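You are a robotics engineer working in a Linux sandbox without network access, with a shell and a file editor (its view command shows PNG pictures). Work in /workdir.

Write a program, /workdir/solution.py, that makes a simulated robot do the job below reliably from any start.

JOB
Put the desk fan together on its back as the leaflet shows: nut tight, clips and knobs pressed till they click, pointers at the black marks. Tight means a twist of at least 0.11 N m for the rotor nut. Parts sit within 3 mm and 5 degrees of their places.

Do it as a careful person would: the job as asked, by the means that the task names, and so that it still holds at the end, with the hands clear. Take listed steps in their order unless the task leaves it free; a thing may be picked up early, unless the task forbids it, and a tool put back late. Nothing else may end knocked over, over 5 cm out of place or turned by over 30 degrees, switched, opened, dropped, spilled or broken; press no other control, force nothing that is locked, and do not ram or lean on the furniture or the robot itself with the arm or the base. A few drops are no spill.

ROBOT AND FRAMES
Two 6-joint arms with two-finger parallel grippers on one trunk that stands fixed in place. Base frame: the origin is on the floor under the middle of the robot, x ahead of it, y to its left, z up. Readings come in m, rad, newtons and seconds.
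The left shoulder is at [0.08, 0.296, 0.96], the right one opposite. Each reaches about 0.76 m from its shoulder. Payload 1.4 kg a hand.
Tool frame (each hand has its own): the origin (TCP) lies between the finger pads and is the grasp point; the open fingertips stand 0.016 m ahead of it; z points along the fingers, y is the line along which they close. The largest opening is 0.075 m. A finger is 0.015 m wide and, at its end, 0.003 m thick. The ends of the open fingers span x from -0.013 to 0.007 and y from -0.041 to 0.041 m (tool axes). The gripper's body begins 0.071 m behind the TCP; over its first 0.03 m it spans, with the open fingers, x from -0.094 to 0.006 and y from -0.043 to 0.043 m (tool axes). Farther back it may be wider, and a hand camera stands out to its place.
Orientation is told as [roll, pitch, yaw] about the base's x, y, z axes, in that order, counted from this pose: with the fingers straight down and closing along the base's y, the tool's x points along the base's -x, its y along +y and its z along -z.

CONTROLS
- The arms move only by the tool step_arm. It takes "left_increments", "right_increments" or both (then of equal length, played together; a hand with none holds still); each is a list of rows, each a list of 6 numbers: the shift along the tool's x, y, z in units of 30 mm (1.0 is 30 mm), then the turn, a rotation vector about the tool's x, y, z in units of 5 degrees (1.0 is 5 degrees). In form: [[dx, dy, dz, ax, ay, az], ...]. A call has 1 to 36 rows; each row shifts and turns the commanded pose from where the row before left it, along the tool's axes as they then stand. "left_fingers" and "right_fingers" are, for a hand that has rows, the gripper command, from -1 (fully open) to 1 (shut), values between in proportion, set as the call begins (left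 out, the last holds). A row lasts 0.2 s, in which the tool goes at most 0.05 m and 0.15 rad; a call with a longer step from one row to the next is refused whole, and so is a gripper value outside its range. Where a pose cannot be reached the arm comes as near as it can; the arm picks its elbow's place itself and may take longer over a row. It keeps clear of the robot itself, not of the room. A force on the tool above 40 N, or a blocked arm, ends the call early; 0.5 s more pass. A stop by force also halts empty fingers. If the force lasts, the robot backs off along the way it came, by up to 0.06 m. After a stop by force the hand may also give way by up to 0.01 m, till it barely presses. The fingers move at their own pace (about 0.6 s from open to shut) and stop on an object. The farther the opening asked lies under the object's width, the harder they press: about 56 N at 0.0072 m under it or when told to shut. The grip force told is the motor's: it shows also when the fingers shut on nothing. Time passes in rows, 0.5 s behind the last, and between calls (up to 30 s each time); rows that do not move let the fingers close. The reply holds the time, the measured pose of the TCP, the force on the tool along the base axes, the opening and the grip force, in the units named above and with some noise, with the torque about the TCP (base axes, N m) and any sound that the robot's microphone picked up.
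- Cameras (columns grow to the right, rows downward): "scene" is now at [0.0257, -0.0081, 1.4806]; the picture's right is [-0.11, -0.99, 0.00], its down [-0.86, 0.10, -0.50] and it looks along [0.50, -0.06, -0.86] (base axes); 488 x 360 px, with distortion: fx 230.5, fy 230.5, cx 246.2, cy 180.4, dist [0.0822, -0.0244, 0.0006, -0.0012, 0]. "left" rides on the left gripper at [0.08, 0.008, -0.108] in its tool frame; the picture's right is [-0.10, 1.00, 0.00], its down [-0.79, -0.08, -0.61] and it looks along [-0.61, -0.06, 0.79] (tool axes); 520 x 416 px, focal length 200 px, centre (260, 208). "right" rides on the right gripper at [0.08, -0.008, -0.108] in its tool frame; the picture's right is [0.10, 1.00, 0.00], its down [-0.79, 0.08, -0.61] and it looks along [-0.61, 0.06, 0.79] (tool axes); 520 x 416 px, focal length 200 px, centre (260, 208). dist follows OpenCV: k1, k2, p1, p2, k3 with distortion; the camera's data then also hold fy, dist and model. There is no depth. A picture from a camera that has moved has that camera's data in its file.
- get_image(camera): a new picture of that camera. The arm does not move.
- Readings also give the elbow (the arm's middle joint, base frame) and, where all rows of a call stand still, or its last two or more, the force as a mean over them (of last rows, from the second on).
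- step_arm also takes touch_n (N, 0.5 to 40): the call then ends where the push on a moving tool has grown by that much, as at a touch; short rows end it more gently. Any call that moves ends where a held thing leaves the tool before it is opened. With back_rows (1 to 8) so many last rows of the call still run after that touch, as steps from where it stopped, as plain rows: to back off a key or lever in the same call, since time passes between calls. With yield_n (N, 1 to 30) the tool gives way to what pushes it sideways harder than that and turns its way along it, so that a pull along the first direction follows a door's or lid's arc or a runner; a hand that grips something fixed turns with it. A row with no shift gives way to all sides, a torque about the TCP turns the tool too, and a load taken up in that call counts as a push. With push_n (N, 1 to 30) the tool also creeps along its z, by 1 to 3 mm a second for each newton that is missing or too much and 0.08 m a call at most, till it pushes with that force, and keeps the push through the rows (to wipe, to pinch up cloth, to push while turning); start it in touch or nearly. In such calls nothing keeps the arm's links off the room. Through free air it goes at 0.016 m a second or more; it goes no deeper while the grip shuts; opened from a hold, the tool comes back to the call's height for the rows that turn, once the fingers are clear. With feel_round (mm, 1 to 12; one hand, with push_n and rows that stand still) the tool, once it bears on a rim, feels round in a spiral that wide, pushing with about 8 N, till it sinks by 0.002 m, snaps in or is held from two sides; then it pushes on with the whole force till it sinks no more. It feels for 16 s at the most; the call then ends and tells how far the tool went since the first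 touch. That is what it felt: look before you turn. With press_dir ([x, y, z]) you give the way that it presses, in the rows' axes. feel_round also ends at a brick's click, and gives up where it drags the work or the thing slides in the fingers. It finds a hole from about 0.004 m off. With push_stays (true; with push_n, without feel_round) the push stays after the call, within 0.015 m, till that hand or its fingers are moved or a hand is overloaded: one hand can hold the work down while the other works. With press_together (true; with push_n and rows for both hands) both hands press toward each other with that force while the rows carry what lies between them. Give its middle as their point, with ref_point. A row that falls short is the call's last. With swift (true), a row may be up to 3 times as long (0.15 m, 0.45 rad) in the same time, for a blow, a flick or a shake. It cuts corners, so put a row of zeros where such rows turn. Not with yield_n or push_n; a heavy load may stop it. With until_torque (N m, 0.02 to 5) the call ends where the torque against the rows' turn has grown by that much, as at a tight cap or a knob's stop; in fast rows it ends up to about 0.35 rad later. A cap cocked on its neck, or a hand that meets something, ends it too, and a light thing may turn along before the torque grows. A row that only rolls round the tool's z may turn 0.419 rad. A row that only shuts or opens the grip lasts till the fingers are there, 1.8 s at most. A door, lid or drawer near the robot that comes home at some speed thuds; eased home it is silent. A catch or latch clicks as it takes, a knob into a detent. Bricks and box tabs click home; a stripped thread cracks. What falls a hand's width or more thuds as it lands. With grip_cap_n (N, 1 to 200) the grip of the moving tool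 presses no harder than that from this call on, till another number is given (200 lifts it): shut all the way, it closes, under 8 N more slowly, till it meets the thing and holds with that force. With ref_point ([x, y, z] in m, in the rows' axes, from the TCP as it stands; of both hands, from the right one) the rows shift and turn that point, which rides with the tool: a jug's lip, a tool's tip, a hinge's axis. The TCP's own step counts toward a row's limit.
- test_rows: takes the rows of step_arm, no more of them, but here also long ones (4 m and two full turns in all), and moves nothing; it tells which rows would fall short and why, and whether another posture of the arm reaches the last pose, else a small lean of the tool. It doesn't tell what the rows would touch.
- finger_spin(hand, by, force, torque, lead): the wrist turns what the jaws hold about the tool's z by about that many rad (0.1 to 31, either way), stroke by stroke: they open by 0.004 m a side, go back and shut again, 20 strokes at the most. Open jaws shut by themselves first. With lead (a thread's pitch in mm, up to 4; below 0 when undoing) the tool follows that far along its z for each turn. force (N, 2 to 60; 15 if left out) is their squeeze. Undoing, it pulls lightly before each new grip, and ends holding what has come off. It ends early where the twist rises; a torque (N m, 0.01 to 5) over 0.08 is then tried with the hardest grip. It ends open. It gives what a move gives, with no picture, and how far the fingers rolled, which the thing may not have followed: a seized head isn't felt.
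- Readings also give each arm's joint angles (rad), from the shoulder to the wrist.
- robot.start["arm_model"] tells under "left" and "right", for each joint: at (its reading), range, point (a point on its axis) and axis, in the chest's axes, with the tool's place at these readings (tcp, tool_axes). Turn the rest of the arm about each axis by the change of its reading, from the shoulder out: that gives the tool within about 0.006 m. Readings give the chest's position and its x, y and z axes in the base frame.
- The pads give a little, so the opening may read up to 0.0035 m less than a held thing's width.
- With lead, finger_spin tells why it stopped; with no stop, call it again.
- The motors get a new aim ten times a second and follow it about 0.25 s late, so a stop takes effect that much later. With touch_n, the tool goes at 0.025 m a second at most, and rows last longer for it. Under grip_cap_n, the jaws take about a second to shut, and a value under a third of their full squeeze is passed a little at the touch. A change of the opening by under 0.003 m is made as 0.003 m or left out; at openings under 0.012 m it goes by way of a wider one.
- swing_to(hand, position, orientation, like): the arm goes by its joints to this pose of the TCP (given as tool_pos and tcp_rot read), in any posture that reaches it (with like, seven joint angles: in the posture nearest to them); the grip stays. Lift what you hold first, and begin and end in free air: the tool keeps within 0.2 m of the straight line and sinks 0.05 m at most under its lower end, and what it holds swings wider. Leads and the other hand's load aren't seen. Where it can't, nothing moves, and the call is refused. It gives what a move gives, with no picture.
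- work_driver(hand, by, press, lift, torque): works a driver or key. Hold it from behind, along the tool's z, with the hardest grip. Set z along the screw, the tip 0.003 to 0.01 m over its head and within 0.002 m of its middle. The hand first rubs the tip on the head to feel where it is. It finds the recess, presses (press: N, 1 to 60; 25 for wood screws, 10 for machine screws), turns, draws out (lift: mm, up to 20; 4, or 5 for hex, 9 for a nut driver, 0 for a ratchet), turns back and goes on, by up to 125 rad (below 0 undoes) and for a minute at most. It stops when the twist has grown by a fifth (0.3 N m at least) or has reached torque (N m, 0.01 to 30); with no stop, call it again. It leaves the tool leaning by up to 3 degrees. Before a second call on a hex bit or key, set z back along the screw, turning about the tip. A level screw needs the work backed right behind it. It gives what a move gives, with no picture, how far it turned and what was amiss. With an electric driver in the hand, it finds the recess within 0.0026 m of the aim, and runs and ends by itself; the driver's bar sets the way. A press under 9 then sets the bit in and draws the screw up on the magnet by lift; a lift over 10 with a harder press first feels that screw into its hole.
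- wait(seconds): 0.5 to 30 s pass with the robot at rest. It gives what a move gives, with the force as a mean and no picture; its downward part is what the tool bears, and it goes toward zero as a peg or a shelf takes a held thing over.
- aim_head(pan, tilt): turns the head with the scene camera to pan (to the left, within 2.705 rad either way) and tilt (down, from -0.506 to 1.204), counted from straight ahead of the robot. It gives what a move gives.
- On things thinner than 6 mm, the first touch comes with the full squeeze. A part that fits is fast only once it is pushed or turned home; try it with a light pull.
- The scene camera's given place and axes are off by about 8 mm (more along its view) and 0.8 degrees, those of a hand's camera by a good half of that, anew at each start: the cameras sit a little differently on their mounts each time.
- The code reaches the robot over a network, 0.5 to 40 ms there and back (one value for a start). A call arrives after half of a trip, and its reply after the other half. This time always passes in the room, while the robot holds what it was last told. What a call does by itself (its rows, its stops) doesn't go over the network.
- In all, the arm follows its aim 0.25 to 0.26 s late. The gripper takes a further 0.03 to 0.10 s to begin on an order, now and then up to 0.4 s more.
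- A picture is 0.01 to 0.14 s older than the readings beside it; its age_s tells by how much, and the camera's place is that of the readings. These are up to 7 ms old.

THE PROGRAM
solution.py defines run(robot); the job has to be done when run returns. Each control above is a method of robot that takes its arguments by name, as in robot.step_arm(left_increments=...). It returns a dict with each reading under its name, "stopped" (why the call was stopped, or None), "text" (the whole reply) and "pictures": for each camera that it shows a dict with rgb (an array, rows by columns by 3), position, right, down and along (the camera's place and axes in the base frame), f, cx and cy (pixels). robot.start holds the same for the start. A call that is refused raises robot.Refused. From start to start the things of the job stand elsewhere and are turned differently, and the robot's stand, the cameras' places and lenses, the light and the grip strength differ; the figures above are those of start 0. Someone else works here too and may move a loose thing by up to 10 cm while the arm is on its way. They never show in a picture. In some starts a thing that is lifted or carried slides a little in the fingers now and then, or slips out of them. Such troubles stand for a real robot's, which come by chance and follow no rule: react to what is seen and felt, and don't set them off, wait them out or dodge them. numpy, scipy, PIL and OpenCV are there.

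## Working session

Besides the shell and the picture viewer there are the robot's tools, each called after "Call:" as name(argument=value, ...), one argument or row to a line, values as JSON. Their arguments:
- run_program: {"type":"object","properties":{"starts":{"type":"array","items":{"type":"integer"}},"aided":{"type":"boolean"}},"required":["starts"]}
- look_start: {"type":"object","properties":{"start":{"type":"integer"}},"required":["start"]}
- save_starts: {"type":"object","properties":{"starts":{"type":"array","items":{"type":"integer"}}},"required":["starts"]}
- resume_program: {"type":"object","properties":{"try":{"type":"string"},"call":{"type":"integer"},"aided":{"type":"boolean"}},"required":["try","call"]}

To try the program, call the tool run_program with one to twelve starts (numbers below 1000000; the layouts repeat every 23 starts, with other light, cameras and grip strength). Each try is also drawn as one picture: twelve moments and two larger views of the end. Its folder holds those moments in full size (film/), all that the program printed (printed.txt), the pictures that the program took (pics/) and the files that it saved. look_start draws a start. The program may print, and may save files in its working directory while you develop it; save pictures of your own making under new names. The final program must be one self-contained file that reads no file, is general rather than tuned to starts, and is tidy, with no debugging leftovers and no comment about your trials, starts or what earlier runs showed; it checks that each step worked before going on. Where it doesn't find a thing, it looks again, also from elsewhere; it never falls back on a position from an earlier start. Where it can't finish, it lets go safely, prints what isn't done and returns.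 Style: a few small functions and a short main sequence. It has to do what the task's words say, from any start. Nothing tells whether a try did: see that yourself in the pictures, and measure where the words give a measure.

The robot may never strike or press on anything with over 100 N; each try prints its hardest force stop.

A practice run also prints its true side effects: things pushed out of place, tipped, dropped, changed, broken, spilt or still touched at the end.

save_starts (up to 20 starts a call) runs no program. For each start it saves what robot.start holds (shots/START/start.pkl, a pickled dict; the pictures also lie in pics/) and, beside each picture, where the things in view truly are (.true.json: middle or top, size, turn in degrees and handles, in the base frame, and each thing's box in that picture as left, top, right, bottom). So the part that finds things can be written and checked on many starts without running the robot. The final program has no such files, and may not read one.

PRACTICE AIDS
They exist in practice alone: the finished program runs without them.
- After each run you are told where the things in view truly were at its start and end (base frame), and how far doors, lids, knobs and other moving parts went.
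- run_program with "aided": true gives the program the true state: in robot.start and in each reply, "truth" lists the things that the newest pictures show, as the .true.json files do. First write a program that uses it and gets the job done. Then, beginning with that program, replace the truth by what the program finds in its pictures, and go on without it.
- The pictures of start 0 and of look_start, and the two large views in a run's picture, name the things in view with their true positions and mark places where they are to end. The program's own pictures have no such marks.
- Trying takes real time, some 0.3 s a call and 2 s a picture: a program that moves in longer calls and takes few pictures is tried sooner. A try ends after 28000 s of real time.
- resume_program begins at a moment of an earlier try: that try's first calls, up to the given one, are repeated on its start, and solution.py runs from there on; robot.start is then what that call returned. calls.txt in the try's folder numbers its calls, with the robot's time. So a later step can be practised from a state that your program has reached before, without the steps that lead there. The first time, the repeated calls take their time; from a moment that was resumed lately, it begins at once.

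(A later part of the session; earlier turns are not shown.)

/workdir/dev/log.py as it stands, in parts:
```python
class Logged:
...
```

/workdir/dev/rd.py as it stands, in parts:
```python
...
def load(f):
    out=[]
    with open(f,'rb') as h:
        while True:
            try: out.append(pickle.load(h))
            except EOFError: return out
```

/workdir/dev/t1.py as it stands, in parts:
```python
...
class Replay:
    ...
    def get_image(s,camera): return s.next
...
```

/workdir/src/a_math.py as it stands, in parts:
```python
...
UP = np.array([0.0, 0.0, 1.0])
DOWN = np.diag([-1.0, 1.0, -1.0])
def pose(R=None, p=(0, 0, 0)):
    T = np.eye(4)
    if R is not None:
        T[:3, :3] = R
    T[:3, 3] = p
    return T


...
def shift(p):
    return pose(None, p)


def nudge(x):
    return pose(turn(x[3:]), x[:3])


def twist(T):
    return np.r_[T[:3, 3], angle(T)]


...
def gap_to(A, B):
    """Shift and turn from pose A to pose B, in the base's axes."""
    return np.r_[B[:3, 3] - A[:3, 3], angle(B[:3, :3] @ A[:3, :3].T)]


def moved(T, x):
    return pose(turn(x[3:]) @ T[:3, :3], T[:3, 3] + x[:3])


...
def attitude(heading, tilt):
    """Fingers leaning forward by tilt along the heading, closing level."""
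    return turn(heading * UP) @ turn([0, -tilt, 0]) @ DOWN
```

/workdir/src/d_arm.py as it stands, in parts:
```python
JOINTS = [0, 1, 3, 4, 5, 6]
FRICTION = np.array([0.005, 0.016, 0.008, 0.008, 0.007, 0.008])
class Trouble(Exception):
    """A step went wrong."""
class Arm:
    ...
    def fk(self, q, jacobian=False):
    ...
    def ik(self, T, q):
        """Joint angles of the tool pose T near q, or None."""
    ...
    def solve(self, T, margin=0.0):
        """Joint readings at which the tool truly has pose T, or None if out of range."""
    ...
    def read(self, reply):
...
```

```bash
cd /workdir && cat src/c_models.py
```

```text
# Each hand camera's nominal pose in its tool frame.
MOUNTS = {"left": pose(turn([-0.4966, -0.5478, 1.6014]), (0.08, 0.008, -0.108)),
          "right": pose(turn([-0.5337, -0.4842, 1.4154]), (0.08, -0.008, -0.108))}

# A finger's outline as its camera sees it (tool axes, y from the pad), each from the tip on.
FINGER_BACK = np.array([[6.2, 1.9, 15], [6.2, 2.9, 11.6], [6.3, 3.9, 5.4], [6.4, 5, -1.4], [6.5, 6.4, -9.4], [6.6, 8.9, -17.4],
                        [6.7, 12, -24.4], [6.8, 15.2, -32.4], [6.9, 20.4, -45.4], [7.1, 24.7, -56.4]]) / 1000
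FINGER_FRONT = np.array([[3.2, 0.2, 15], [-1.8, 0.1, 14.6], [-6.8, 0, 11], [-12.7, 0, 3.4], [-22, 0, -6.7], [-30.4, 0.8, -15.3],
                         [-40.3, 1.5, -27.5]]) / 1000
TIP = 0.016

# The case's frame lies on the fan's axis at the height of its back, with x toward the knobs.
CASE_TOP = 0.068
CASE_BOX = np.array([[0.15, 0.1], [-0.1, 0.1], [-0.1, -0.1], [0.15, -0.1]])
PINS = [(0.07, -0.07), (0.07, 0.07), (-0.07, -0.07), (-0.07, 0.07)]
SHAFTS = [(0.1225, 0.045), (0.1225, -0.045)]


def finger_edges(gap):
    found = []
    for side in (1, -1):
        for curve, out in ((FINGER_BACK, side), (FINGER_FRONT, -side)):
            curve = (curve + [0, gap / 2, 0]) * [1, side, 1]
            along = np.diff(curve, axis=0)
            for t in (1 / 6, 1 / 2, 5 / 6):
                found.append(edges(curve[:-1] + t * along, [0, out, 0], -LIGHT, along / norm(along, axis=1, keepdims=True)))
        found.append(edges([[0.0052, side * (gap / 2 + 0.001), TIP]] * 6, UP, -LIGHT, [0, 1, 0]))
    return np.vstack(found)


def hide_gripper(view, mount, gap):
    finger = np.vstack([[-0.05, 0.002, -0.04], FINGER_FRONT[::-1], [0.0052, 0.001, TIP], FINGER_BACK, [0.007, 0.031, -0.066]])
    for side in (1, -1):
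        view.hide(apply(inv(mount), (finger + [0, gap / 2, 0]) * [1, side, 1]))
    view.hide(apply(inv(mount), [[0.006, 0.07, -0.059], [0.006, -0.07, -0.059], [0.05, -0.07, -0.105], [0.05, 0.07, -0.105]]))
    view.free = cv2.erode(view.free, np.ones((3, 3)))


def case_rim(count=24, corner=0.017):
    centres = CASE_BOX - corner * np.sign(CASE_BOX)
    points, angles = [], []
    for i in range(4):
        for t in (np.arange(4) + 0.5) / 4:
            points.append(centres[i])
            angles.append(i + t)
        for t in (np.arange(count) + 0.5) / count:
            points.append(centres[i] * (1 - t) + centres[(i + 1) % 4] * t)
            angles.append(i + 1)
    angles = np.array(angles) * np.pi / 2
    outward = np.c_[np.cos(angles), np.sin(angles), 0 * angles]
    return np.c_[points, 0 * angles] + corner * outward, outward


CASE_RIM = case_rim()
CASE_HULL = np.vstack([CASE_RIM[0], CASE_RIM[0] + CASE_TOP * UP])


def case_edges(eye, pegs=PINS + SHAFTS):
    """The case's outline, its dark seat, the rings round the knobs and the pegs that are still bare."""
    top = CASE_TOP
    found = [silhouette(*CASE_RIM, [(0, 0.0017), (0, top - 0.0013), (0.0004, top - 0.0004), (0.0013, top)], eye, MINT),
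             edges(*circle((0, 0, top), 0.0876, 120), -0.7 * MINT - 0.3 * LIGHT),
             edges(*circle((*SHAFTS[0], top), 0.01775, 28), [-0.3, -0.4, 0.3], line=True),
             edges(*circle((*SHAFTS[1], top), 0.01775, 28), -0.7 * MINT, line=True)]
    return np.vstack(found + [cylinder(peg, 0.0027, top, top + 0.0074, eye, -MINT, 8, 2) for peg in pegs])


def mintness(view):
    u, v, y = chroma(view.image)
    return ((np.minimum(-u, -v) - 0.02) / 0.07).clip(0, 1) * (y > np.log(35))


def seek_case(view, guess, spread):
    """A rough pose of the case in the camera's frame: the sampled pose whose outline best frames the mint colour."""
    mint = (2 * mintness(view) - 1) * view.free
    E = case_edges(inv(guess)[:3, 3])[:232:2]
    n = normals(view, apply(guess, E[:, :3]), E[:, 3:6] @ guess[:3, :3].T, E[:, 6:9] @ guess[:3, :3].T)[2] * np.sign(E[:, 10:11])
    chance = np.random.default_rng(0)
    mean, scatter = np.zeros(6), spread
    for blur in (5, 5, 4, 4, 3, 3, 2, 2, 1.5, 1.5):
        soft = cv2.GaussianBlur(mint, (0, 0), blur)
        x = chance.multivariate_normal(mean, scatter, 400)
        X = apply(guess, E[:, :3] @ Rotation.from_rotvec(-x[:, 3:]).as_matrix() + x[:, None, :3])
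        pixel = view.project(X)
        score = (lookup(soft, pixel - n * blur) - lookup(soft, pixel + n * blur)).clip(0).sum(1)
        best = x[np.argsort(0.5 * (x @ inv(spread) * x).sum(1) - score)[:25]]
        scatter = 0.7 * (best - mean).T @ (best - mean) / 25 + 0.15 * scatter
        mean = best.mean(0)
    return guess @ nudge(mean)


# A part's frame lies on its axis at its underside. The fingers take it by a round body of that radius and
# height, with their tips at grip. It looks alike after a turn by period (0: after any).
Kind = namedtuple("Kind", "name radius height grip extent period")
ROTOR = Kind("rotor", 0.0176, 0.023, 0.0125, 0.076, 2 * np.pi / 5)
NUT = Kind("nut", 0.0137, 0.012, 0.003, 0.014, 0)
GRILLE = Kind("grille", 0.02, 0.0175, 0.007, 0.087, 2 * np.pi / 24)
CLIP = Kind("clip", 0.0154, 0.010, 0.0025, 0.0155, 0)
BLUE_KNOB = Kind("blue knob", 0.0137, 0.014, 0.0035, 0.014, 2 * np.pi)
ORANGE_KNOB = Kind("orange knob", 0.0137, 0.014, 0.0035, 0.014, 2 * np.pi)
KNOBS = (BLUE_KNOB, ORANGE_KNOB)
BLADE = np.array([[21.7, -8.7, 5.6], [41.3, -15.6, 3.8], [60.3, -22.4, 2.5], [70.1, -18.5, 3.2], [74.3, -7.3, 5.9],
                  [74.4, 4.3, 8.4], [67.9, 11.3, 10], [60.3, 13.3, 10.3], [42.3, 11, 9.6], [21.9, 8.6, 9]]) / 1000


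def part_edges(kind, eye):
    top = (0, 0, kind.height)
    rim, outward = circle(top, kind.radius, 32)
    near = outward[:, :2] @ eye[:2] > kind.radius
    found = [edges(rim, outward, np.outer(near, LIGHT))]
    if kind is ROTOR:
        found.append(edges(*circle(top, 0.0036, 12), -LIGHT))
        for k in range(5):
            blade = BLADE @ turn(UP * k * kind.period).T
            along = np.diff(blade, axis=0)
            tangent = along / norm(along, axis=1, keepdims=True)
            found += [edges(blade[:-1] + t * along, np.cross(tangent, UP), BLUE, tangent) for t in (0.25, 0.75)]
    elif kind is GRILLE:
        found.append(edges(*circle((0, 0, 0.0043), 0.0864, 60), LIGHT))
        found.append(edges(*circle((0, 0, 0.0048), 0.0787, 48), -LIGHT))
        points, outward = (a @ turn(UP * kind.period / 2) for a in circle((0, 0, 0.0043), 0.066, 24))
        found.append(edges(points, np.cross(UP, outward), LIGHT, outward, line=True))
    else:
        found.append(edges(rim[near] - top, outward[near], ANY))
        found.append(cylinder((0, 0), kind.radius, 0.002, kind.height - 0.002, eye, ANY, 1, 3)[1:])
    return np.vstack(found)


def hull(kind):
    if kind.extent < 0.02:
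        return np.vstack([circle((0, 0, z), kind.extent + 0.001, 12)[0] for z in (0, kind.height)])
    return np.vstack([circle((0, 0, 0.004), kind.extent + 0.002, 24)[0], circle((0, 0, kind.height), kind.radius, 12)[0]])


def top_colours(view, kind, T, share=0.7, n=90):
    """Colours round a ring on the part's top, and where they are in view."""
    pixel = view.project(apply(T, circle((0, 0, kind.height), share * kind.radius, n)[0]))
    return lookup(view.image, pixel), lookup(view.free, pixel) > 0.99


def has_colour(kind, colour):
    """Whether colours (logarithms of red, green and blue) suit the kind."""
    red, green, blue = np.moveaxis(colour, -1, 0)
    if kind in (ROTOR, BLUE_KNOB):
        return blue - red > 0.4
    if kind is ORANGE_KNOB:
        return red - green > 0.35
    return (np.abs(red - green) < 0.13) & (np.abs(blue - green + 0.03) < 0.16)


def looks_like(view, kind, T):
    colours, seen = top_colours(view, kind, T)
    if seen.mean() < 0.4:
        return False
    colours = np.log(colours[seen].clip(1))
    even = np.subtract(*np.percentile(colours[:, 1], [75, 25])) < 0.15
    return even and has_colour(kind, np.median(colours, axis=0))


def stands_out(view, kind, T):
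    """Whether a grey or white part is darker or lighter than what it lies on."""
    top, seen = top_colours(view, kind, T)
    around, free = top_colours(view, kind, T, 1.6)
    ratio = np.median(top[seen, 2]) / np.median(around[free, 2]) if free.any() else 1.0
    return ratio < 0.97 if kind is CLIP else ratio > 1.03 if kind in (NUT, GRILLE) else True


def pointer_turn(view, kind, T):
    """How far a knob's white pointer is turned from the x axis of its frame T, or None if it can't be seen."""
    rings = [top_colours(view, kind, T @ shift(0.002 * UP), share) for share in (0.5, 0.6, 0.7, 0.8)]
    white = sum(colours.min(1) * seen for colours, seen in rings)
    white = (white - np.median(white)).clip(0)
    if white.max() < 80:
        return None
    peak = white.argmax() + np.arange(-7, 8)
    weight = (white[peak % 90] - 0.3 * white.max()).clip(0)
    return (peak + 0.5) @ weight / weight.sum() * 2 * np.pi / 90


def rim_score(image, free, radius):
    """How much of a circle of that radius (in cells) shows round each cell."""
    dx, dy = np.gradient(image, axis=(0, 1))
    xx, xy, yy = (dx * dx).sum(2), (dx * dy).sum(2), (dy * dy).sum(2)
    score = np.zeros(free.shape)
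    for c, s, _ in circle(0, 1, 24)[1]:
        across = np.sqrt((c * c * xx + 2 * c * s * xy + s * s * yy).clip(0))
        rim = (across - np.sqrt((xx + yy - across ** 2).clip(0))).clip(0, 0.06) * free / (24 * 0.06)
        score += np.roll(rim, (-round(c * radius), -round(s * radius)), (0, 1))
    rough = cv2.medianBlur((np.sqrt(xx + yy) * 500).clip(0, 255).astype(np.uint8), 11) / 500
    return cv2.GaussianBlur(score - 3 * rough, (0, 0), 0.7)


def spots(view, kind, level):
    """Places where the view shows the kind's colour and shape, the clearest first."""
    step, height, y = 0.002, 0.007 if kind is ROTOR else kind.height, view.pose[1, 3]
    places = np.dstack(np.broadcast_arrays(*np.ogrid[0.3:0.8:step, y - 0.35:y + 0.35:step], level + height))
    pixel = view.pixels(places)
    image = cv2.GaussianBlur(np.log(lookup(view.image, pixel).clip(15)), (0, 0), 0.7)
    free = cv2.erode(lookup(view.free, pixel), np.ones((3, 3))) > 0.99
    if kind is ROTOR:
        score = cv2.GaussianBlur(1.0 * free * has_colour(kind, image), (0, 0), 0.035 / step)
    else:
        score = rim_score(image, free, kind.radius / step) * free * has_colour(kind, cv2.blur(image, (9, 9)))
    peaks = (score > 0.22) & (score == cv2.dilate(score, np.ones((11, 11))))
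    return places[peaks][np.argsort(-score[peaks])] - UP * height


def fit_part(view, kind, guess, spread, reaches=(4, 3, 2, 2), starts=(np.eye(4),)):
    """Fit a part near a guess (camera's frame), from each of the starts. Spread is that of shift and tilt."""
    spread = np.r_[spread, 0.1 if kind in (ROTOR, GRILLE) else 0.001]
    fits = [Fit(view, guess @ upright((0, 0, 0), yaw_of(start)), lambda eye: part_edges(kind, eye), spread, reaches, guess @ start)
            for start in starts]
    fit = max(fits, key=lambda fit: fit.count)
    fit.good = fit.share > 0.62 and fit.count > 18 and looks_like(view, kind, fit.pose)
    if kind in KNOBS and fit.good:
        yaw = pointer_turn(view, kind, fit.pose)
        fit.good = yaw is not None
        fit.pose = fit.pose @ upright((0, 0, 0), yaw or 0.0)
    return fit


def fit_lying(view, kind, place, height_spread=0.004):
    """Fit a part that lies about there, turned any way, and perhaps tilted on an edge."""
    guess = inv(view.pose) @ shift(place)
    if kind in (ROTOR, GRILLE):
        starts = [upright((0, 0, 0), yaw) for yaw in np.arange(0, kind.period, 0.13)]
        return fit_part(view, kind, guess, [0.006, 0.006, height_spread, 0.05, 0.05], (8, 6, 4, 3, 2), starts)
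    level = fit_part(view, kind, guess, [0.006, 0.006, height_spread, 0.02, 0.02])
    if level.good and level.share > 0.8:
        return level
    top = shift(kind.height * UP)
    starts = [top @ pose(turn(0.38 * axis)) @ inv(top) for axis in circle(0, 1, 8)[1]]
    tilted = fit_part(view, kind, guess, [0.008, 0.008, height_spread, 0.4, 0.4], (3, 2, 2), starts)
    leans = (view.pose @ tilted.pose)[2, 2] < np.cos(0.2)
    return tilted if tilted.good and leans and tilted.share > level.share * level.good + 0.08 else level


def find_parts(view, kind, level):
    """Poses of all parts of a kind that lie in the view at about that level, the surest first."""
    found = []
    for place in spots(view, kind, level)[:6]:
        fit = fit_lying(view, kind, place)
        if fit.good and stands_out(view, kind, fit.pose):
            found.append((fit.share, view.pose @ fit.pose))
            view.log.append((fit.share, fit.count))
    return [T for _, T in found]
```

```bash
cd /workdir && cat src/d_arm.py src/e_bench.py && cat dev/build.sh dev/log.py dev/env.py dev/e6.py
```

```text
JOINTS = [0, 1, 3, 4, 5, 6]
FRICTION = np.array([0.005, 0.016, 0.008, 0.008, 0.007, 0.008])


class Trouble(Exception):
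    """A step went wrong."""


class Arm:
    def __init__(self, robot, side):
        model = robot.start["arm_model"][side]
        self.robot, self.side = robot, side
        self.at = np.array(model["at"])[JOINTS]
        self.points = np.array(model["point"])[JOINTS] + robot.start["chest position"]
        self.axes = np.array(model["axis"])[JOINTS]
        self.axes /= norm(self.axes, axis=1, keepdims=True)
        self.tool = pose(turn(angle(np.array(model["tool_axes"]).T)), np.add(model["tcp"], robot.start["chest position"]))
        self.low, self.high = (np.array(model["range"])[JOINTS] + [0.05, -0.05]).T
        self.low[2] = 0.42
        self.offset = np.array([0.0, 0.012, -0.015, 0.015, 0.0, 0.0])
        self.mount, self.gains = MOUNTS[side], None
        self.read(robot.start)
        self.command = self.q.copy()

    def fk(self, q, jacobian=False):
        T, axes, points = np.eye(4), [], []
        for axis, point, a in zip(self.axes, self.points, q - self.at):
            axes.append(T[:3, :3] @ axis)
            points.append(apply(T, point))
            R = turn(axis * a)
            T = T @ pose(R, point - R @ point)
        T = T @ self.tool
        if jacobian:
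            return T, np.c_[np.cross(axes, T[:3, 3] - np.array(points)), axes].T
        return T

    def ik(self, T, q):
        """Joint angles of the tool pose T near q, or None."""
        for _ in range(25):
            now, J = self.fk(q, True)
            error = gap_to(now, T)
            if norm(error) < 1e-5:
                return q
            step = np.linalg.solve(J.T @ J + 1e-5 * np.eye(6), J.T @ error)
            q = q + step / max(1, np.abs(step).max() / 0.4)
            q[2] = max(q[2], 0.3)
        return None

    def solve(self, T, margin=0.0):
        """Joint readings at which the tool truly has pose T, or None if out of range."""
        bearing = self.bearing(T[:3, 3])
        spin = wrap(np.arctan2(-T[0, 1], T[1, 1]) - bearing)
        q = self.ik(T, np.array([bearing * self.axes[0, 2], 0.8, 0, 1.1, 1.57, spin * self.axes[5, 2].round()]) + [0, 0, 1, 0, 0, 0])
        if q is None:
            return None
        q = q - self.offset
        return q if np.all(q > self.low + margin) and np.all(q < self.high - margin) else None

    def bearing(self, p):
        return np.arctan2(p[1] - self.points[0, 1], p[0] - self.points[0, 0])

    def read(self, reply):
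        side = self.side
        self.reply = reply
        self.told = pose(Rotation.from_euler("xyz", reply[side + "_tcp_rot"]).as_matrix() @ DOWN, reply[side + "_tool_pos"])
        self.q = np.array(reply[side + "_joint angles"])[JOINTS]
        self.gap = reply[side + "_finger_gap"]
        self.force = np.array(reply[side + "_force"])
        self.moment = np.array(reply[side + "_moment"])

    @property
    def pose(self):
        return self.fk(self.q + self.offset)

    def step(self, rows, fingers=None, **options):
        options[self.side + "_increments"] = np.round(rows, 5).tolist()
        if fingers is not None:
            options[self.side + "_fingers"] = float(fingers)
        self.read(self.robot.step_arm(**options))
        return self.reply

    def follow(self, path, fingers=None, **options):
        """Command a list of joint angles, a row each."""
        poses = [self.fk(q) for q in [self.command] + list(path)]
        rows = [twist(inv(a) @ b) / np.repeat([0.03, np.radians(5)], 3) for a, b in zip(poses, poses[1:])]
        for i in range(0, len(rows), 36):
            self.step(rows[i:i + 36], fingers, **options)
        self.command = np.array(path[-1])
        return self.reply

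    def glide(self, goal, pace=0.035):
        """Joint path from the command to the goal readings."""
        span = gap_to(self.fk(self.command), self.fk(goal))
        count = int(max(norm(span[:3]) / pace, np.abs(goal - self.command).max() / (pace * 3.2), norm(span[3:]) / 0.11)) + 1
        start, path, q = self.fk(self.command), [], self.command
        for t in np.arange(1, count + 1) / count:
            q = self.ik(moved(start, span * t), q)
            if q is None or np.any(q < self.low - 0.04) or np.any(q > self.high + 0.04):
                return [self.command + (goal - self.command) * t for t in np.arange(1, 2 * count + 1) / (2 * count)]
            path.append(q)
        if np.abs(path[-1] - goal).max() > 0.01:
            return [self.command + (goal - self.command) * t for t in np.arange(1, 2 * count + 1) / (2 * count)]
        return path

    def move(self, T, fingers=None, pace=0.035, **options):
        goal = self.solve(T)
        if goal is None:
            raise Trouble(f"the {self.side} hand can't reach {T[:3, 3].round(3)}")
        way = goal - self.q
        return self.follow(self.glide(goal + FRICTION * np.clip(way / 0.004, -1, 1), pace), fingers, **options)


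OFFSET_SPREAD = np.array([0.02, 0.03, 0.03, 0.035, 0.035, 0.05])
PLAY = np.array([0.003, 0.002, 0.002, 0.003, 0.003, 0.003])


def lever(frame, point):
    """Maps a shift and turn about the point (base axes) to a twist of the frame in its own axes."""
    R = frame[:3, :3].T
    return np.block([[R, R @ np.cross(frame[:3, 3] - point, np.eye(3))], [0 * R, R]])


class Bench:
    """Both arms and what is known of the work. One Kalman filter holds the joints' offsets and the case's pose."""

    def __init__(self, robot):
        self.robot = robot
        self.arms = self.left, self.right = Arm(robot, "left"), Arm(robot, "right")
        self.case = None
        self.spread = np.diag(np.r_[OFFSET_SPREAD, OFFSET_SPREAD, 0.02, 0.02, 0.015, 0.05] ** 2)
        self.pegs = PINS + SHAFTS

    def loosen(self, distance, yaw):
        """Allow for the case having slid."""
        self.spread[12:, 12:] += np.diag([distance, distance, 0, yaw]) ** 2

    def snap(self, arm):
        picture = self.robot.get_image(camera=arm.side)["pictures"][arm.side]
        if arm.gains is None:
            arm.gains = white_balance(picture["rgb"].astype(np.float32))
        view = View(picture, arm.gains)
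        arm.q = arm.ik(view.pose @ inv(MOUNTS[arm.side]), arm.q)
        view.pose = arm.pose @ arm.mount
        hide_gripper(view, arm.mount, arm.gap)
        return view

    def calibrate(self, arm):
        """Find the camera's true place on the hand from the outline of the fingers."""
        view = View(self.robot.get_image(camera=arm.side)["pictures"][arm.side])
        view.image = np.minimum(view.image, 0.55 * np.percentile(view.image[100:250], 75))
        E = finger_edges(arm.gap)
        fit = Fit(view, inv(MOUNTS[arm.side]), lambda eye: E, [0.005] * 3 + [0.007] * 3, (20, 14, 8, 4, 2))
        if fit.share > 0.65:
            arm.mount = inv(fit.pose)
        return fit.share > 0.65

    def case_model(self, eye):
        return case_edges(eye, self.pegs)

    def sight(self, arm, view):
        """Fit the case in the view and update the filter. The view then has its pose relative to the case."""
        tool, J = arm.fk(arm.q + arm.offset, True)
        by_joints = -lever(self.case, tool[:3, 3]) @ J
        first = 6 * self.arms.index(arm)
        H = np.zeros((6, 16))
        H[:, first:first + 6] = by_joints
        H[[0, 1, 2, 5], [12, 13, 14, 15]] = 1
        S = H @ self.spread @ H.T + by_joints * PLAY ** 2 @ by_joints.T + np.diag([0.0007] * 3 + [0.001] * 3) ** 2
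        guess = inv(view.pose) @ self.case
        fit = Fit(view, guess, self.case_model, S, (8, 5, 3, 2))
        if fit.share < 0.75:
            other = Fit(view, guess, self.case_model, S, (8, 5, 3, 2), seek_case(view, guess, S))
            fit = other if other.count > fit.count else fit
        self.last = fit
        if fit.share < 0.55 or fit.count < 40:
            return False
        gain = self.spread @ H.T @ inv(S)
        change = gain @ twist(inv(guess) @ fit.pose)
        self.spread = self.spread - gain @ (S - inv(inv(S) + fit.information)) @ gain.T
        self.left.offset = self.left.offset + change[:6]
        self.right.offset = self.right.offset + change[6:12]
        self.case = self.case @ upright(change[12:15], change[15])
        view.pose = self.case @ inv(fit.pose)
        return True

    def find_case(self):
        """Find the case with the head's camera, as a mint patch with the right outline."""
        picture = self.robot.get_image(camera="scene")["pictures"]["scene"]
        view = View(picture, white_balance(picture["rgb"].astype(np.float32)))
        patches = cv2.findContours((mintness(view) > 0.5).astype(np.uint8), cv2.RETR_EXTERNAL, cv2.CHAIN_APPROX_NONE)[0]
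        fits = []
        for patch in sorted(patches, key=cv2.contourArea)[-2:]:
            m = cv2.moments(cv2.convexHull(patch))
            ray = np.r_[(np.array([m["m10"], m["m01"]]) / (m["m00"] + 1e-6) - view.centre) / view.focal, 1]
            middle = apply(view.pose, ray * view.focal[0] * np.sqrt(0.047 / (m["m00"] + 1)))
            for yaw in np.arange(12) * np.pi / 6:
                guess = inv(view.pose) @ upright(middle, yaw) @ shift([-0.025, 0, -0.04])
                depth = np.r_[guess[:3, :3].T @ ray * 0.04, 0, 0, 0]
                S = np.diag([0.01, 0.01, 0.01, 0.015, 0.015, 0.15]) ** 2 + np.outer(depth, depth)
                fits.append(Fit(view, guess, self.case_model, S * 4, (5, 3, 2, 2), seek_case(view, guess, S)))
        fit = max(fits, key=lambda fit: fit.count)
        self.last = fit
        if fit.share < 0.5:
            return False
        found = view.pose @ fit.pose
        self.case = upright(found[:3, 3], yaw_of(found))
        return True
#!/bin/bash
# usage: build.sh [experiment file]
cd /workdir
if [ -z "$1" ]; then cat src/*.py > solution.py; else cat src/*.py dev/log.py "$@" > solution.py; fi
python -c "import ast;ast.parse(open('/workdir/solution.py').read())"
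class Logged:
    def __init__(s,robot):
        s._r=robot; s.start=robot.start; s.Refused=robot.Refused; s._f=open('log.pkl','wb'); s.n=0
        pickle.dump(('start',{},robot.start,None),s._f)
    def __getattr__(s,name):
        f=getattr(s._r,name)
        def g(*a,**k):
            r=f(*a,**k); s.n+=1
            pickle.dump((name,k,r,getattr(s,'_tag',None)),s._f); s._f.flush(); s._tag=None
            return r
        return g
    _tag=None
import sys,glob,pickle,time,json,os
sys.path.insert(0,'/workdir/dev')
from rd import load
for _f in sorted(glob.glob('/workdir/src/*.py')): exec(compile(open(_f).read(),_f,'exec'))
np.set_printoptions(linewidth=200,suppress=True,precision=4)
def draw(view,T,E,S=2,im=None,hit=None,col=(0,0,255)):
    if im is None: im=cv2.resize((view.image*(0.6+0.4*view.free[...,None])).clip(0,255).astype(np.uint8)[:,:,::-1],None,fx=S,fy=S,interpolation=cv2.INTER_CUBIC)
    X=apply(T,E[:,:3])
    for i,p in enumerate(view.project(X)):
        if X[i,2]>0.02 and np.abs(p).max()<2000:
            x,y=np.round((p+0.5)*S-0.5).astype(int).tolist()
            cv2.rectangle(im,(x,y),(x+(S>2),y+(S>2)),col if hit is None or hit[i] else (0,255,255),-1)
    return im
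def grid(ims,cols,out='/workdir/v/a.png'):
    H=max(i.shape[0] for i in ims);W=max(i.shape[1] for i in ims)
    ims=[cv2.copyMakeBorder(np.ascontiguousarray(i),0,H-i.shape[0],0,W-i.shape[1],0) for i in ims]
    while len(ims)%cols: ims.append(np.zeros_like(ims[0]))
    cv2.imwrite(out,np.vstack([np.hstack(ims[i:i+cols]) for i in range(0,len(ims),cols)]))
def mm(x): return np.r_[np.asarray(x)[:3]*1000,np.degrees(np.asarray(x)[3:])].round(1)
def truth(s):
    T={}
    for f in glob.glob(f'/workdir/shots/{s}/pics/*.true.json'):
        t=json.load(open(f))
        for x in (t if isinstance(t,list) else t['things']):
            if 'centre' in x: T[(x['name'],tuple(x['centre']))]=x
    return list(T.values())
def views():
    for n,d,th,W in pickle.load(open('/tmp/views.pkl','rb')):
        v=View.__new__(View); v.__dict__=d; yield n,v,th,W
import pickle
def AT(x,y,z,h,t): return pose(attitude(np.radians(h),np.radians(t)),(x,y,z))
def run(robot):
    robot=Logged(robot); L=Arm(robot,'left'); R=Arm(robot,'right')
    robot.aim_head(pan=0,tilt=0.85)
    L.move(AT(0.33,0.36,1.0,0,10)); R.move(AT(0.33,-0.36,1.0,0,10)); robot.get_image(camera='scene')
    for A,s in((R,-1),):
        for T in [AT(0.44,s*0.28,0.99,0,15),AT(0.48,s*0.12,0.98,-s*35,15),AT(0.42,s*0.10,0.93,-s*5,20),AT(0.52,s*0.27,0.90,0,20),AT(0.50,s*0.2,0.93,-s*50,20)]:
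            A.move(T); robot.get_image(camera=A.side)
        A.move(AT(0.33,s*0.36,1.0,0,10))
```

```bash
cd /workdir && ls runs start0 start0/pics shots v | head -100; cat dev/t1.py dev/rd.py dev/mont.py; ls runs/010*
```

```text
runs:
002_start1
003_start0
004_start2
005_start2
006_start2
007_start5
008_start2
009_start0
009_start10
009_start13
009_start14
009_start15
009_start18
009_start3
009_start6
010_start0
010_start14
010_start15
010_start18
010_start6

shots:
0
1
10
11
12
13
14
15
16
17
18
19
2
3
4
5
6
7
8
9

start0:
pics

start0/pics:
000_left.json
000_left.png
000_right.json
000_right.png
000_scene.json
000_scene.png

v:
a.png
b.png
grid.png
s0.png
exec(open('/workdir/dev/env.py').read())
class Replay:
    def __init__(s,f): s.L=load(f); s.start=s.L[0][2]; s.next=None
    def get_image(s,camera): return s.next
def true_case(tr):
    c=[x for x in tr if 'case' in x['name']]
    if not c:
        n=[x for x in tr if x['name']=='rotor nut']
        return upright((0.57,n[0]['centre'][1]-0.15,0.748)) if n else None
    c=c[0]; return upright(np.r_[c['centre'][:2],c['foot_top_z'][0]],np.radians(c['yaw']+90))@shift([-0.025,0,0])
def walk(f):
    R=Replay(f); B=Bench(R)
    for n,k,r,t in R.L[1:]:
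        if n!='get_image':
            for a in B.arms: a.read(r)
        else:
            R.next=r; yield B,k['camera'],r
if __name__=='__main__':
  for f in sorted(glob.glob(sys.argv[1]+'/log.pkl')):
    print(f); seen=set()
    for B,cam,r in walk(f):
        W=true_case(r['truth']); t0=time.time()
        if cam=='scene':
            ok=B.find_case(); print(' scene',ok,B.last.count,B.last.share.round(2),mm(gap_to(W,B.case)),round(time.time()-t0,2)); continue
        A=B.left if cam=='left' else B.right
        if cam not in seen: seen.add(cam); print(' cal',B.calibrate(A),mm(gap_to(MOUNTS[cam],A.mount)))
        v=B.snap(A); P=v.pose.copy(); C=B.case.copy(); ok=B.sight(A,v)
        print('  ',cam,ok,B.last.count,B.last.share.round(2),'innov',mm(gap_to(inv(C)@P,inv(B.last.pose))),'case',mm(gap_to(W,B.case))[[0,1,2,5]] if W is not None else None,A.offset.round(3),white_balance(r['pictures'][cam]['rgb'].astype(np.float32)).round(2)[::2],round(time.time()-t0,2))
import pickle
def load(f):
    out=[]
    with open(f,'rb') as h:
        while True:
            try: out.append(pickle.load(h))
            except EOFError: return out
import sys,cv2,numpy as np
# usage: mont.py out cols scale crop(x0,y0,x1,y1|-) rot(0/1) files...
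out,cols,sc,crop,rot=sys.argv[1],int(sys.argv[2]),float(sys.argv[3]),sys.argv[4],int(sys.argv[5])
ims=[]
for f in sys.argv[6:]:
    im=cv2.imread(f)
    if crop!='-':
        a,b,c,d=map(int,crop.split(',')); im=im[b:d,a:c]
    if rot: im=im[::-1,::-1]
    im=cv2.resize(im,None,fx=sc,fy=sc,interpolation=cv2.INTER_CUBIC)
    cv2.putText(im,f.split('/')[-1][:-4],(3,14),0,0.5,(0,255,255),1)
    ims.append(im)
H=max(i.shape[0] for i in ims);W=max(i.shape[1] for i in ims)
ims=[cv2.copyMakeBorder(i,0,H-i.shape[0],0,W-i.shape[1],0) for i in ims]
while len(ims)%cols: ims.append(np.zeros_like(ims[0]))
cv2.imwrite(out,np.vstack([np.hstack(ims[i:i+cols]) for i in range(0,len(ims),cols)]))
runs/010_start0:
calls.txt
film
film.png
log.pkl
pics
printed.txt
solution.py

runs/010_start14:
calls.txt
film
film.png
log.pkl
pics
printed.txt
solution.py

runs/010_start15:
calls.txt
film
film.png
log.pkl
pics
printed.txt
solution.py

runs/010_start18:
calls.txt
film
film.png
log.pkl
pics
printed.txt
solution.py

runs/010_start6:
calls.txt
film
film.png
log.pkl
pics
printed.txt
solution.py
```

View /workdir/start0/pics/000_scene.png

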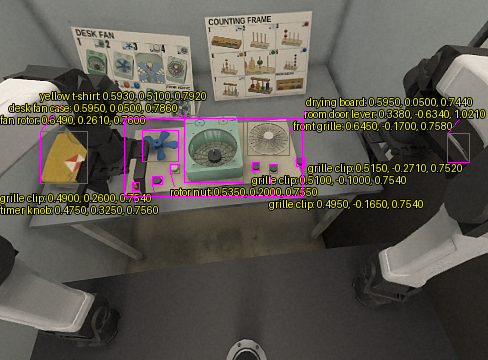

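```bash
cd /workdir && cat > dev/t5.py <<'EOF'
exec(open('/workdir/dev/env.py').read())
class R0: pass
for f in ['runs/010_start0','runs/010_start6','runs/009_start3']:
    L=load(f+'/log.pkl'); r=R0(); r.start=L[0][2]
    side='right' if '010' in f else 'left'
    A=Arm(r,side); C=A.fk(A.q); print(f, A.low.round(2),A.high.round(2), np.abs(gap_to(A.told,C)).max().round(5))
    for n,k,rep,t in L[1:]:
        if n=='step_arm' and side+'_increments' in k:
            for row in k[side+'_increments']: C=C@nudge(np.array(row)*np.repeat([0.03,np.radians(5)],3))
            q0=A.q; A.read(rep); qc=A.ik(C,A.q)
            print(' went',(A.q-q0).round(2),'lag',((qc-A.q)*1000).round(1),'F',A.force)
t0=time.time()
for i in range(100): A.solve(pose(attitude(0.2,0.4),(0.55,0.2,0.8)))
print((time.time()-t0)*10,'ms'); t0=time.time()
for i in range(100): A.solve(pose(attitude(0.2,0.0),(0.65,0.2,0.8)))
print((time.time()-t0)*10,'ms')
print(A.points,A.axes); print(rep['text'] if 'text' in rep else rep.keys())
print([x for x in L[-1][2]['truth'] if 'knob' in x['name'] or 'case' in x['name']][:3])
EOF
python dev/t5.py
```

```text
runs/010_start0 [-2.53 -1.49  0.42 -1.49  0.08 -2.01] [2.97 2.01 3.   1.49 3.06 2.01] 0.00107
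 went [ 0.13 -0.09  0.03 -0.14 -0.05  0.13] lag [  4.  -22.   16.2  -7.4  -3.    5. ] F [-0.9 -0.5 -1.1]
 went [ 0.26  0.31 -0.31 -0.09  0.05  0.25] lag [  7.5  23.2 -32.3  15.2   8.6   7.6] F [-7.1 -1.6 -3. ]
 went [ 0.35  0.37 -0.52  0.16 -0.06 -0.25] lag [  5.3  27.3 -44.8  34.5  -7.1  -4.8] F [-5.7 -2.6 -2.2]
 went [ 0.11 -0.31  0.66 -0.42  0.19  0.61] lag [ 10.8 -11.    3.2  -3.2  13.9   9.1] F [4.2 2.2 1.1]
 went [-0.45  0.21 -0.2  -0.06 -0.11 -0.35] lag [-8.9  6.6  3.9  3.7 -8.  -7.1] F [-7.2  0.4 -1.9]
 went [ 0.13 -0.03 -0.09  0.2  -0.24 -0.7 ] lag [  1.8 -11.8  -6.7   8.1  -4.3  -9. ] F [ 0.  -0.3 -0.9]
 went [-0.41 -0.56  0.46  0.21  0.18  0.43] lag [ -8.  -13.1   7.2  11.6   6.   10. ] F [2.9 0.8 1.2]
runs/010_start6 [-2.53 -1.49  0.42 -1.49  0.08 -2.01] [2.97 2.01 3.   1.49 3.06 2.01] 0.00052
 went [-0.94 -0.24  0.22 -0.15 -0.03 -0.93] lag [-14.2  -0.1   4.2 -14.3 -13.1 -16.2] F [-3.6  0.1 -2.4]
 went [ 0.25  0.34 -0.33 -0.08  0.05  0.25] lag [  3.4  16.8 -19.2  -1.5   4.3   6.5] F [-0.6 -1.1  0.9]
 went [ 0.35  0.37 -0.54  0.17 -0.07 -0.25] lag [  2.4  20.5 -15.2  11.8  -6.3 -13.8] F [-6.  -2.6 -3.6]
 went [ 0.12 -0.31  0.68 -0.43  0.2   0.61] lag [  0.7 -15.3  13.4 -17.4   5.5   5. ] F [ 0.9 -0.7 -0.5]
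 went [-0.46  0.21 -0.19 -0.06 -0.12 -0.35] lag [-3.8  9.2  4.8 -3.8 -8.3 -6. ] F [-6.3  0.  -1.4]
 went [ 0.14 -0.03 -0.09  0.19 -0.24 -0.7 ] lag [  2.8 -10.3  -0.7   5.8  -6.5 -11.9] F [-5.6 -1.9 -2.5]
 went [-0.4  -0.56  0.46  0.21  0.19  0.44] lag [-18.2 -16.1   6.2  13.7  -1.1  -5.2] F [ 3.8 -0.4  2. ]
runs/009_start3 [-2.53 -1.49  0.42 -1.49  0.08 -2.01] [2.97 2.01 3.   1.49 3.06 2.01] 0.00078
 went [-0.33 -0.03 -0.02 -0.16 -0.03 -0.32] lag [ -6.4  -8.7 -13.4  -3.2  -4.  -11.3] F [-3.1 -2.4 -3. ]
 went [ 0.26  0.34 -0.34 -0.07  0.05  0.26] lag [  0.1   7.4 -12.7  -2.5   6.5   1.2] F [-5.3  0.5 -3.4]
 went [ 0.35  0.37 -0.54  0.18 -0.07 -0.26] lag [ 3.  10.1 -5.7 -1.4 -6.1 -8.1] F [ 2.1 -1.4  0.6]
 went [ 0.12 -0.32  0.69 -0.45  0.2   0.61] lag [  4.4 -19.2  18.3 -16.1   6.8   5.8] F [ 6.7 -3.3  1. ]
 went [-0.46  0.2  -0.18 -0.06 -0.13 -0.36] lag [-3.2  9.8 -0.6 -6.9 -3.1 -3.3] F [ 0.9 -0.2  0.4]
1.3805103302001953 ms
8.459677696228027 ms
[[0.06   0.3001 0.9191]
 [0.0799 0.2977 0.96  ]
 [0.0847 0.2971 1.224 ]
 [0.335  0.2668 1.2317]
 [0.3743 0.2621 1.1578]
 [0.3351 0.2666 1.1224]] [[ 0.      0.     -1.    ]
 [ 0.1201  0.9928  0.    ]
 [ 0.1201  0.9928  0.    ]
 [ 0.1201  0.9928  0.    ]
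 [ 0.9928 -0.1201  0.0015]
 [-0.0007  0.0073  1.    ]]
taken
[{'name': 'speed knob', 'centre': [0.543, 0.357, 0.756], 'size': [0.028, 0.027, 0.016], 'yaw': -3.0, 'tilt': 0, 'foot_top_z': [0.748, 0.764]}, {'name': 'timer knob', 'centre': [0.438, 0.345, 0.753], 'size': [0.028, 0.027, 0.016], 'yaw': -91.0, 'tilt': 28, 'foot_top_z': [0.74, 0.767]}, {'name': 'desk fan case', 'centre': [0.595, 0.05, 0.786], 'size': [0.2, 0.25, 0.076], 'yaw': -90.0, 'tilt': 0, 'foot_top_z': [0.748, 0.824]}]
```

```bash
cd /workdir && python - <<'EOF'
s=open('src/d_arm.py').read()
i=s.index("    def read(self, reply):")
s=s[:i]+'''    def read(self, reply):
        side = self.side
        self.reply = reply
        told = pose(Rotation.from_euler("xyz", reply[side + "_tcp_rot"]).as_matrix() @ DOWN, reply[side + "_tool_pos"])
        self.locate(told, np.array(reply[side + "_joint angles"])[JOINTS])
        self.gap = reply[side + "_finger_gap"]
        self.force = np.array(reply[side + "_force"])
        self.moment = np.array(reply[side + "_moment"])

    def locate(self, told, q):
        """Refine rounded joint readings by the tool's told pose."""
        now, J = self.fk(q, True)
        weight = np.repeat([1e4, 2e3], 3)
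        self.q = q + np.linalg.lstsq(np.vstack([J * weight[:, None], 200 * np.eye(6)]), np.r_[gap_to(now, told) * weight, np.zeros(6)], rcond=None)[0]

    @property
    def pose(self):
        return self.fk(self.q + self.offset + self.play)

    def swing(self, q):
        """Command joint angles outright. This also makes the command known again after a call that ended early."""
        T = self.fk(q)
        orientation = Rotation.from_matrix(T[:3, :3] @ DOWN).as_euler("xyz")
        self.read(self.robot.swing_to(hand=self.side, position=T[:3, 3].tolist(), orientation=orientation.tolist(), like=np.insert(q, 2, 0).tolist()))
        self.command = q

    def follow(self, path, fingers=None, **options):
        """Command a list of joint angles, a row each."""
        poses = [self.fk(q) for q in [self.command] + list(path)]
        rows = [(twist(inv(a) @ b) / np.repeat([0.03, np.radians(5)], 3)).tolist() for a, b in zip(poses, poses[1:])]
        if fingers is not None:
            options[self.side + "_fingers"] = float(fingers)
        for i in range(0, len(rows), 36):
            self.read(self.robot.step_arm(**{self.side + "_increments": rows[i:i + 36]}, **options))
        self.command = np.array(path[-1])

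    def line(self, goal, pace):
        """Joint readings along a straight line to the goal's, or by the joints where that leaves the range."""
        start = self.fk(self.q)
        span = gap_to(start, self.fk(goal))
        count = int(max(norm(span[:3]), np.abs(goal - self.q).max() / 3.2, norm(span[3:]) / 3.2) / pace) + 1
        path = [self.q]
        for t in np.arange(1, count + 1) / count:
            q = self.ik(moved(start, span * t), path[-1])
            if q is None or np.any(q < self.low - 0.04) or np.any(q > self.high + 0.04):
                break
            path.append(q)
        return path[1:] if np.abs(path[-1] - goal).max() < 0.01 and len(path) > 1 else np.linspace(self.q, goal, 2 * count + 1)[1:]

    def lead(self, path, **options):
        """Follow a path of readings with each joint's command ahead by its friction."""
        ahead, commands = self.command - self.q, []
        for before, q in zip([self.q] + list(path), path):
            ahead = np.clip(ahead + 25 * (q - before), -FRICTION, FRICTION)
            commands.append(q + ahead)
        self.follow(commands, **options)

    def move(self, T, pace=0.025, **options):
        goal = self.solve(T)
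        if goal is None:
            raise Trouble(f"the {self.side} hand can't reach {T[:3, 3].round(3)}")
        self.lead(self.line(goal, pace), **options)
'''
s=s.replace("q = q - self.offset\n","q = q - self.offset - self.play\n").replace("        self.mount, self.gains","        self.play = np.zeros(6)\n        self.mount, self.gains")
s=s.replace("FRICTION = np.array([0.005, 0.016, 0.008, 0.008, 0.007, 0.008])","FRICTION = np.array([0.005, 0.016, 0.008, 0.008, 0.007, 0.008])\nSTIFFNESS = np.array([80.0, 80.0, 80.0, 10.0, 10.0, 10.0])")
open('src/d_arm.py','w').write(s)
EOF
cat > dev/e7.py <<'EOF'
import pickle
def AT(x,y,z,h,t): return pose(attitude(np.radians(h),np.radians(t)),(x,y,z))
def run(robot):
    robot=Logged(robot); L=Arm(robot,'left'); R=Arm(robot,'right')
    out=open('dbg.txt','w')
    def say(*a): print(*a,file=out,flush=True)
    def rep(tag,T=None):
        say(tag,'lag',((L.command-L.q)*1000).round(1),'err',None if T is None else (gap_to(T,L.pose)*1000).round(1),'F',L.force,L.moment,L.reply['stopped'])
    np.set_printoptions(linewidth=200,suppress=True)
    L.swing(L.solve(AT(0.40,0.30,0.95,0,10))); rep('swing')
    T=AT(0.52,0.27,0.90,0,20); L.move(T); rep('go',T)
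    T=AT(0.55,0.10,0.88,-20,25); L.move(T); rep('go',T)
    for d in [(0,0,-15),(0,0,-8),(2,0,-4),(-2,2,-4),(0,-2,0),(-2,0,0),(2,0,0),(1,0,0),(0,1,0),(0,0,3),(0,0,-3),(0,0,30),(0,0,-20)]:
        T=shift(np.array(d)/1000)@T; L.move(T,pace=0.008); rep(str(d),T)
    robot.wait(seconds=2); L.read(robot.wait(seconds=0.5)); rep('wait',T)
    T=AT(0.58,0.33,0.88,0,25); L.move(T,fingers=1); rep('go',T)
    T=AT(0.58,0.33,0.775,0,25); L.move(T); rep('go',T)
    for i in range(5):
        T=shift([0,0,-0.004])@T; L.move(T,pace=0.004); rep('down',T)
    robot.get_image(camera='left')
    q0=L.q.copy(); T=L.pose
    for F in (5,10,20,30,20,5,0):
        J=L.fk(q0,True)[1]; c=q0+J.T@np.array([0,0,-F,0,0,0])/STIFFNESS
        L.follow(np.linspace(L.command,c,5)[1:]); rep('F%d'%F,T)
        say('   K',(J.T@np.r_[L.force,L.moment]/-(L.command-L.q)).round(1))
        if F==30: robot.get_image(camera='left')
    L.move(shift([0,0,0.004])@T); rep('up',T)
    L.step=None
    r=robot.step_arm(left_increments=[[0]*6]*10,push_n=20,press_dir=(L.pose[:3,:3].T@-UP).tolist()); L.read(r); rep('push_n',T); say(r['text'])
    L.swing(L.q.copy()); rep('sync',T)
    L.move(shift([0,0,0.1])@T); rep('up',T)
EOF
dev/build.sh dev/e7.py
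```

```text
(no output)
```

Call:
run_program(
  starts=[2],
  aided=true,
)

```text
start 2: the program crashed; ended at 38 s after 35 calls; force stops 0; side effects: none; picture: runs/011_start2/film.png
truly, at the start (base frame, m): fan rotor middle [0.649, 0.211, 0.76], turned -90.0 degrees; front grille middle [0.645, -0.22, 0.758], turned -90.0 degrees; rotor nut middle [0.535, 0.15, 0.755], turned 180.0 degrees; grille clip middle [0.51, -0.15, 0.754], turned 180.0 degrees; grille clip middle [0.495, -0.215, 0.754], turned 180.0 degrees; grille clip middle [0.604, -0.409, 0.746], turned -69.0 degrees; grille clip middle [0.49, 0.21, 0.754], turned 180.0 degrees; speed knob middle [0.535, 0.275, 0.756], turned -55.0 degrees; timer knob middle [0.475, 0.275, 0.756], turned -55.0 degrees; room door lever middle [0.338, -0.684, 1.021], turned to -0.0 degrees (shut 0.0, open 40.0); yellow t-shirt middle [0.593, 0.46, 0.792], its own corners (two of the hem, then the upper outer ends) [[0.704, 0.485, 0.795], [0.701, 0.41, 0.789], [0.621, 0.393, 0.791], [0.624, 0.523, 0.792]], the middle of its top edge [0.705, 0.462, 0.791], 27% lying open; folded t-shirt middle [0.613, 0.452, 0.771], turned -89.0 degrees; folded t-shirt middle [0.611, 0.455, 0.75], turned -91.0 degrees
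truly, at the end (base frame, m): fan rotor middle [0.649, 0.211, 0.76], turned -90.0 degrees; front grille middle [0.645, -0.22, 0.758], turned -90.0 degrees; rotor nut middle [0.535, 0.15, 0.755], turned 180.0 degrees; grille clip middle [0.51, -0.15, 0.754], turned 180.0 degrees; grille clip middle [0.495, -0.215, 0.754], turned 180.0 degrees; grille clip middle [0.604, -0.409, 0.746], turned -69.0 degrees; grille clip middle [0.49, 0.21, 0.754], turned 180.0 degrees; speed knob middle [0.535, 0.275, 0.756], turned -55.0 degrees; timer knob middle [0.475, 0.275, 0.756], turned -55.0 degrees; yellow t-shirt middle [0.593, 0.46, 0.792], its own corners (two of the hem, then the upper outer ends) [[0.704, 0.485, 0.795], [0.701, 0.41, 0.789], [0.621, 0.393, 0.791], [0.624, 0.523, 0.792]], the middle of its top edge [0.705, 0.462, 0.791], 27% lying open; folded t-shirt middle [0.613, 0.452, 0.771], turned -89.0 degrees; folded t-shirt middle [0.611, 0.455, 0.75], turned -91.0 degrees; room door lever middle [0.338, -0.684, 1.021], turned to -0.0 degrees (shut 0.0, open 40.0); leaflet middle [0.949, 0.269, 0.873], turned -96.0 degrees; desk fan case middle [0.595, 0.0, 0.786], turned -90.0 degrees; drying board middle [0.595, 0.0, 0.744], turned -90.0 degrees
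truly, parts that move: room door lever turns from 0 (shut) to 40 (open) degrees: -0 at the start, -0 to -0 on the way, -0 at the end
Traceback (most recent call last):
  File "solution.py", line 737, in run
    L.move(shift([0,0,0.004])@T); rep('up',T)
    ~~~~~~^^^^^^^^^^^^^^^^^^^^^^
  File "solution.py", line 601, in move
    self.lead(self.line(goal, pace), **options)
    ~~~~~~~~~^^^^^^^^^^^^^^^^^^^^^^^^^^^^^^^^^^
  File "solution.py", line 595, in lead
    self.follow(commands, **options)
    ~~~~~~~~~~~^^^^^^^^^^^^^^^^^^^^^
  File "solution.py", line 573, in follow
    self.read(self.robot.step_arm(**{self.side + "_increments": rows[i:i + 36]}, **options))
              ~~~~~~~~~~~~~~~~~~~^^^^^^^^^^^^^^^^^^^^^^^^^^^^^^^^^^^^^^^^^^^^^^^^^^^^^^^^^^
  File "solution.py", line 706, in g
    r=f(*a,**k); s.n+=1
Refused: row 1 steps farther than a row can; nothing moved
```

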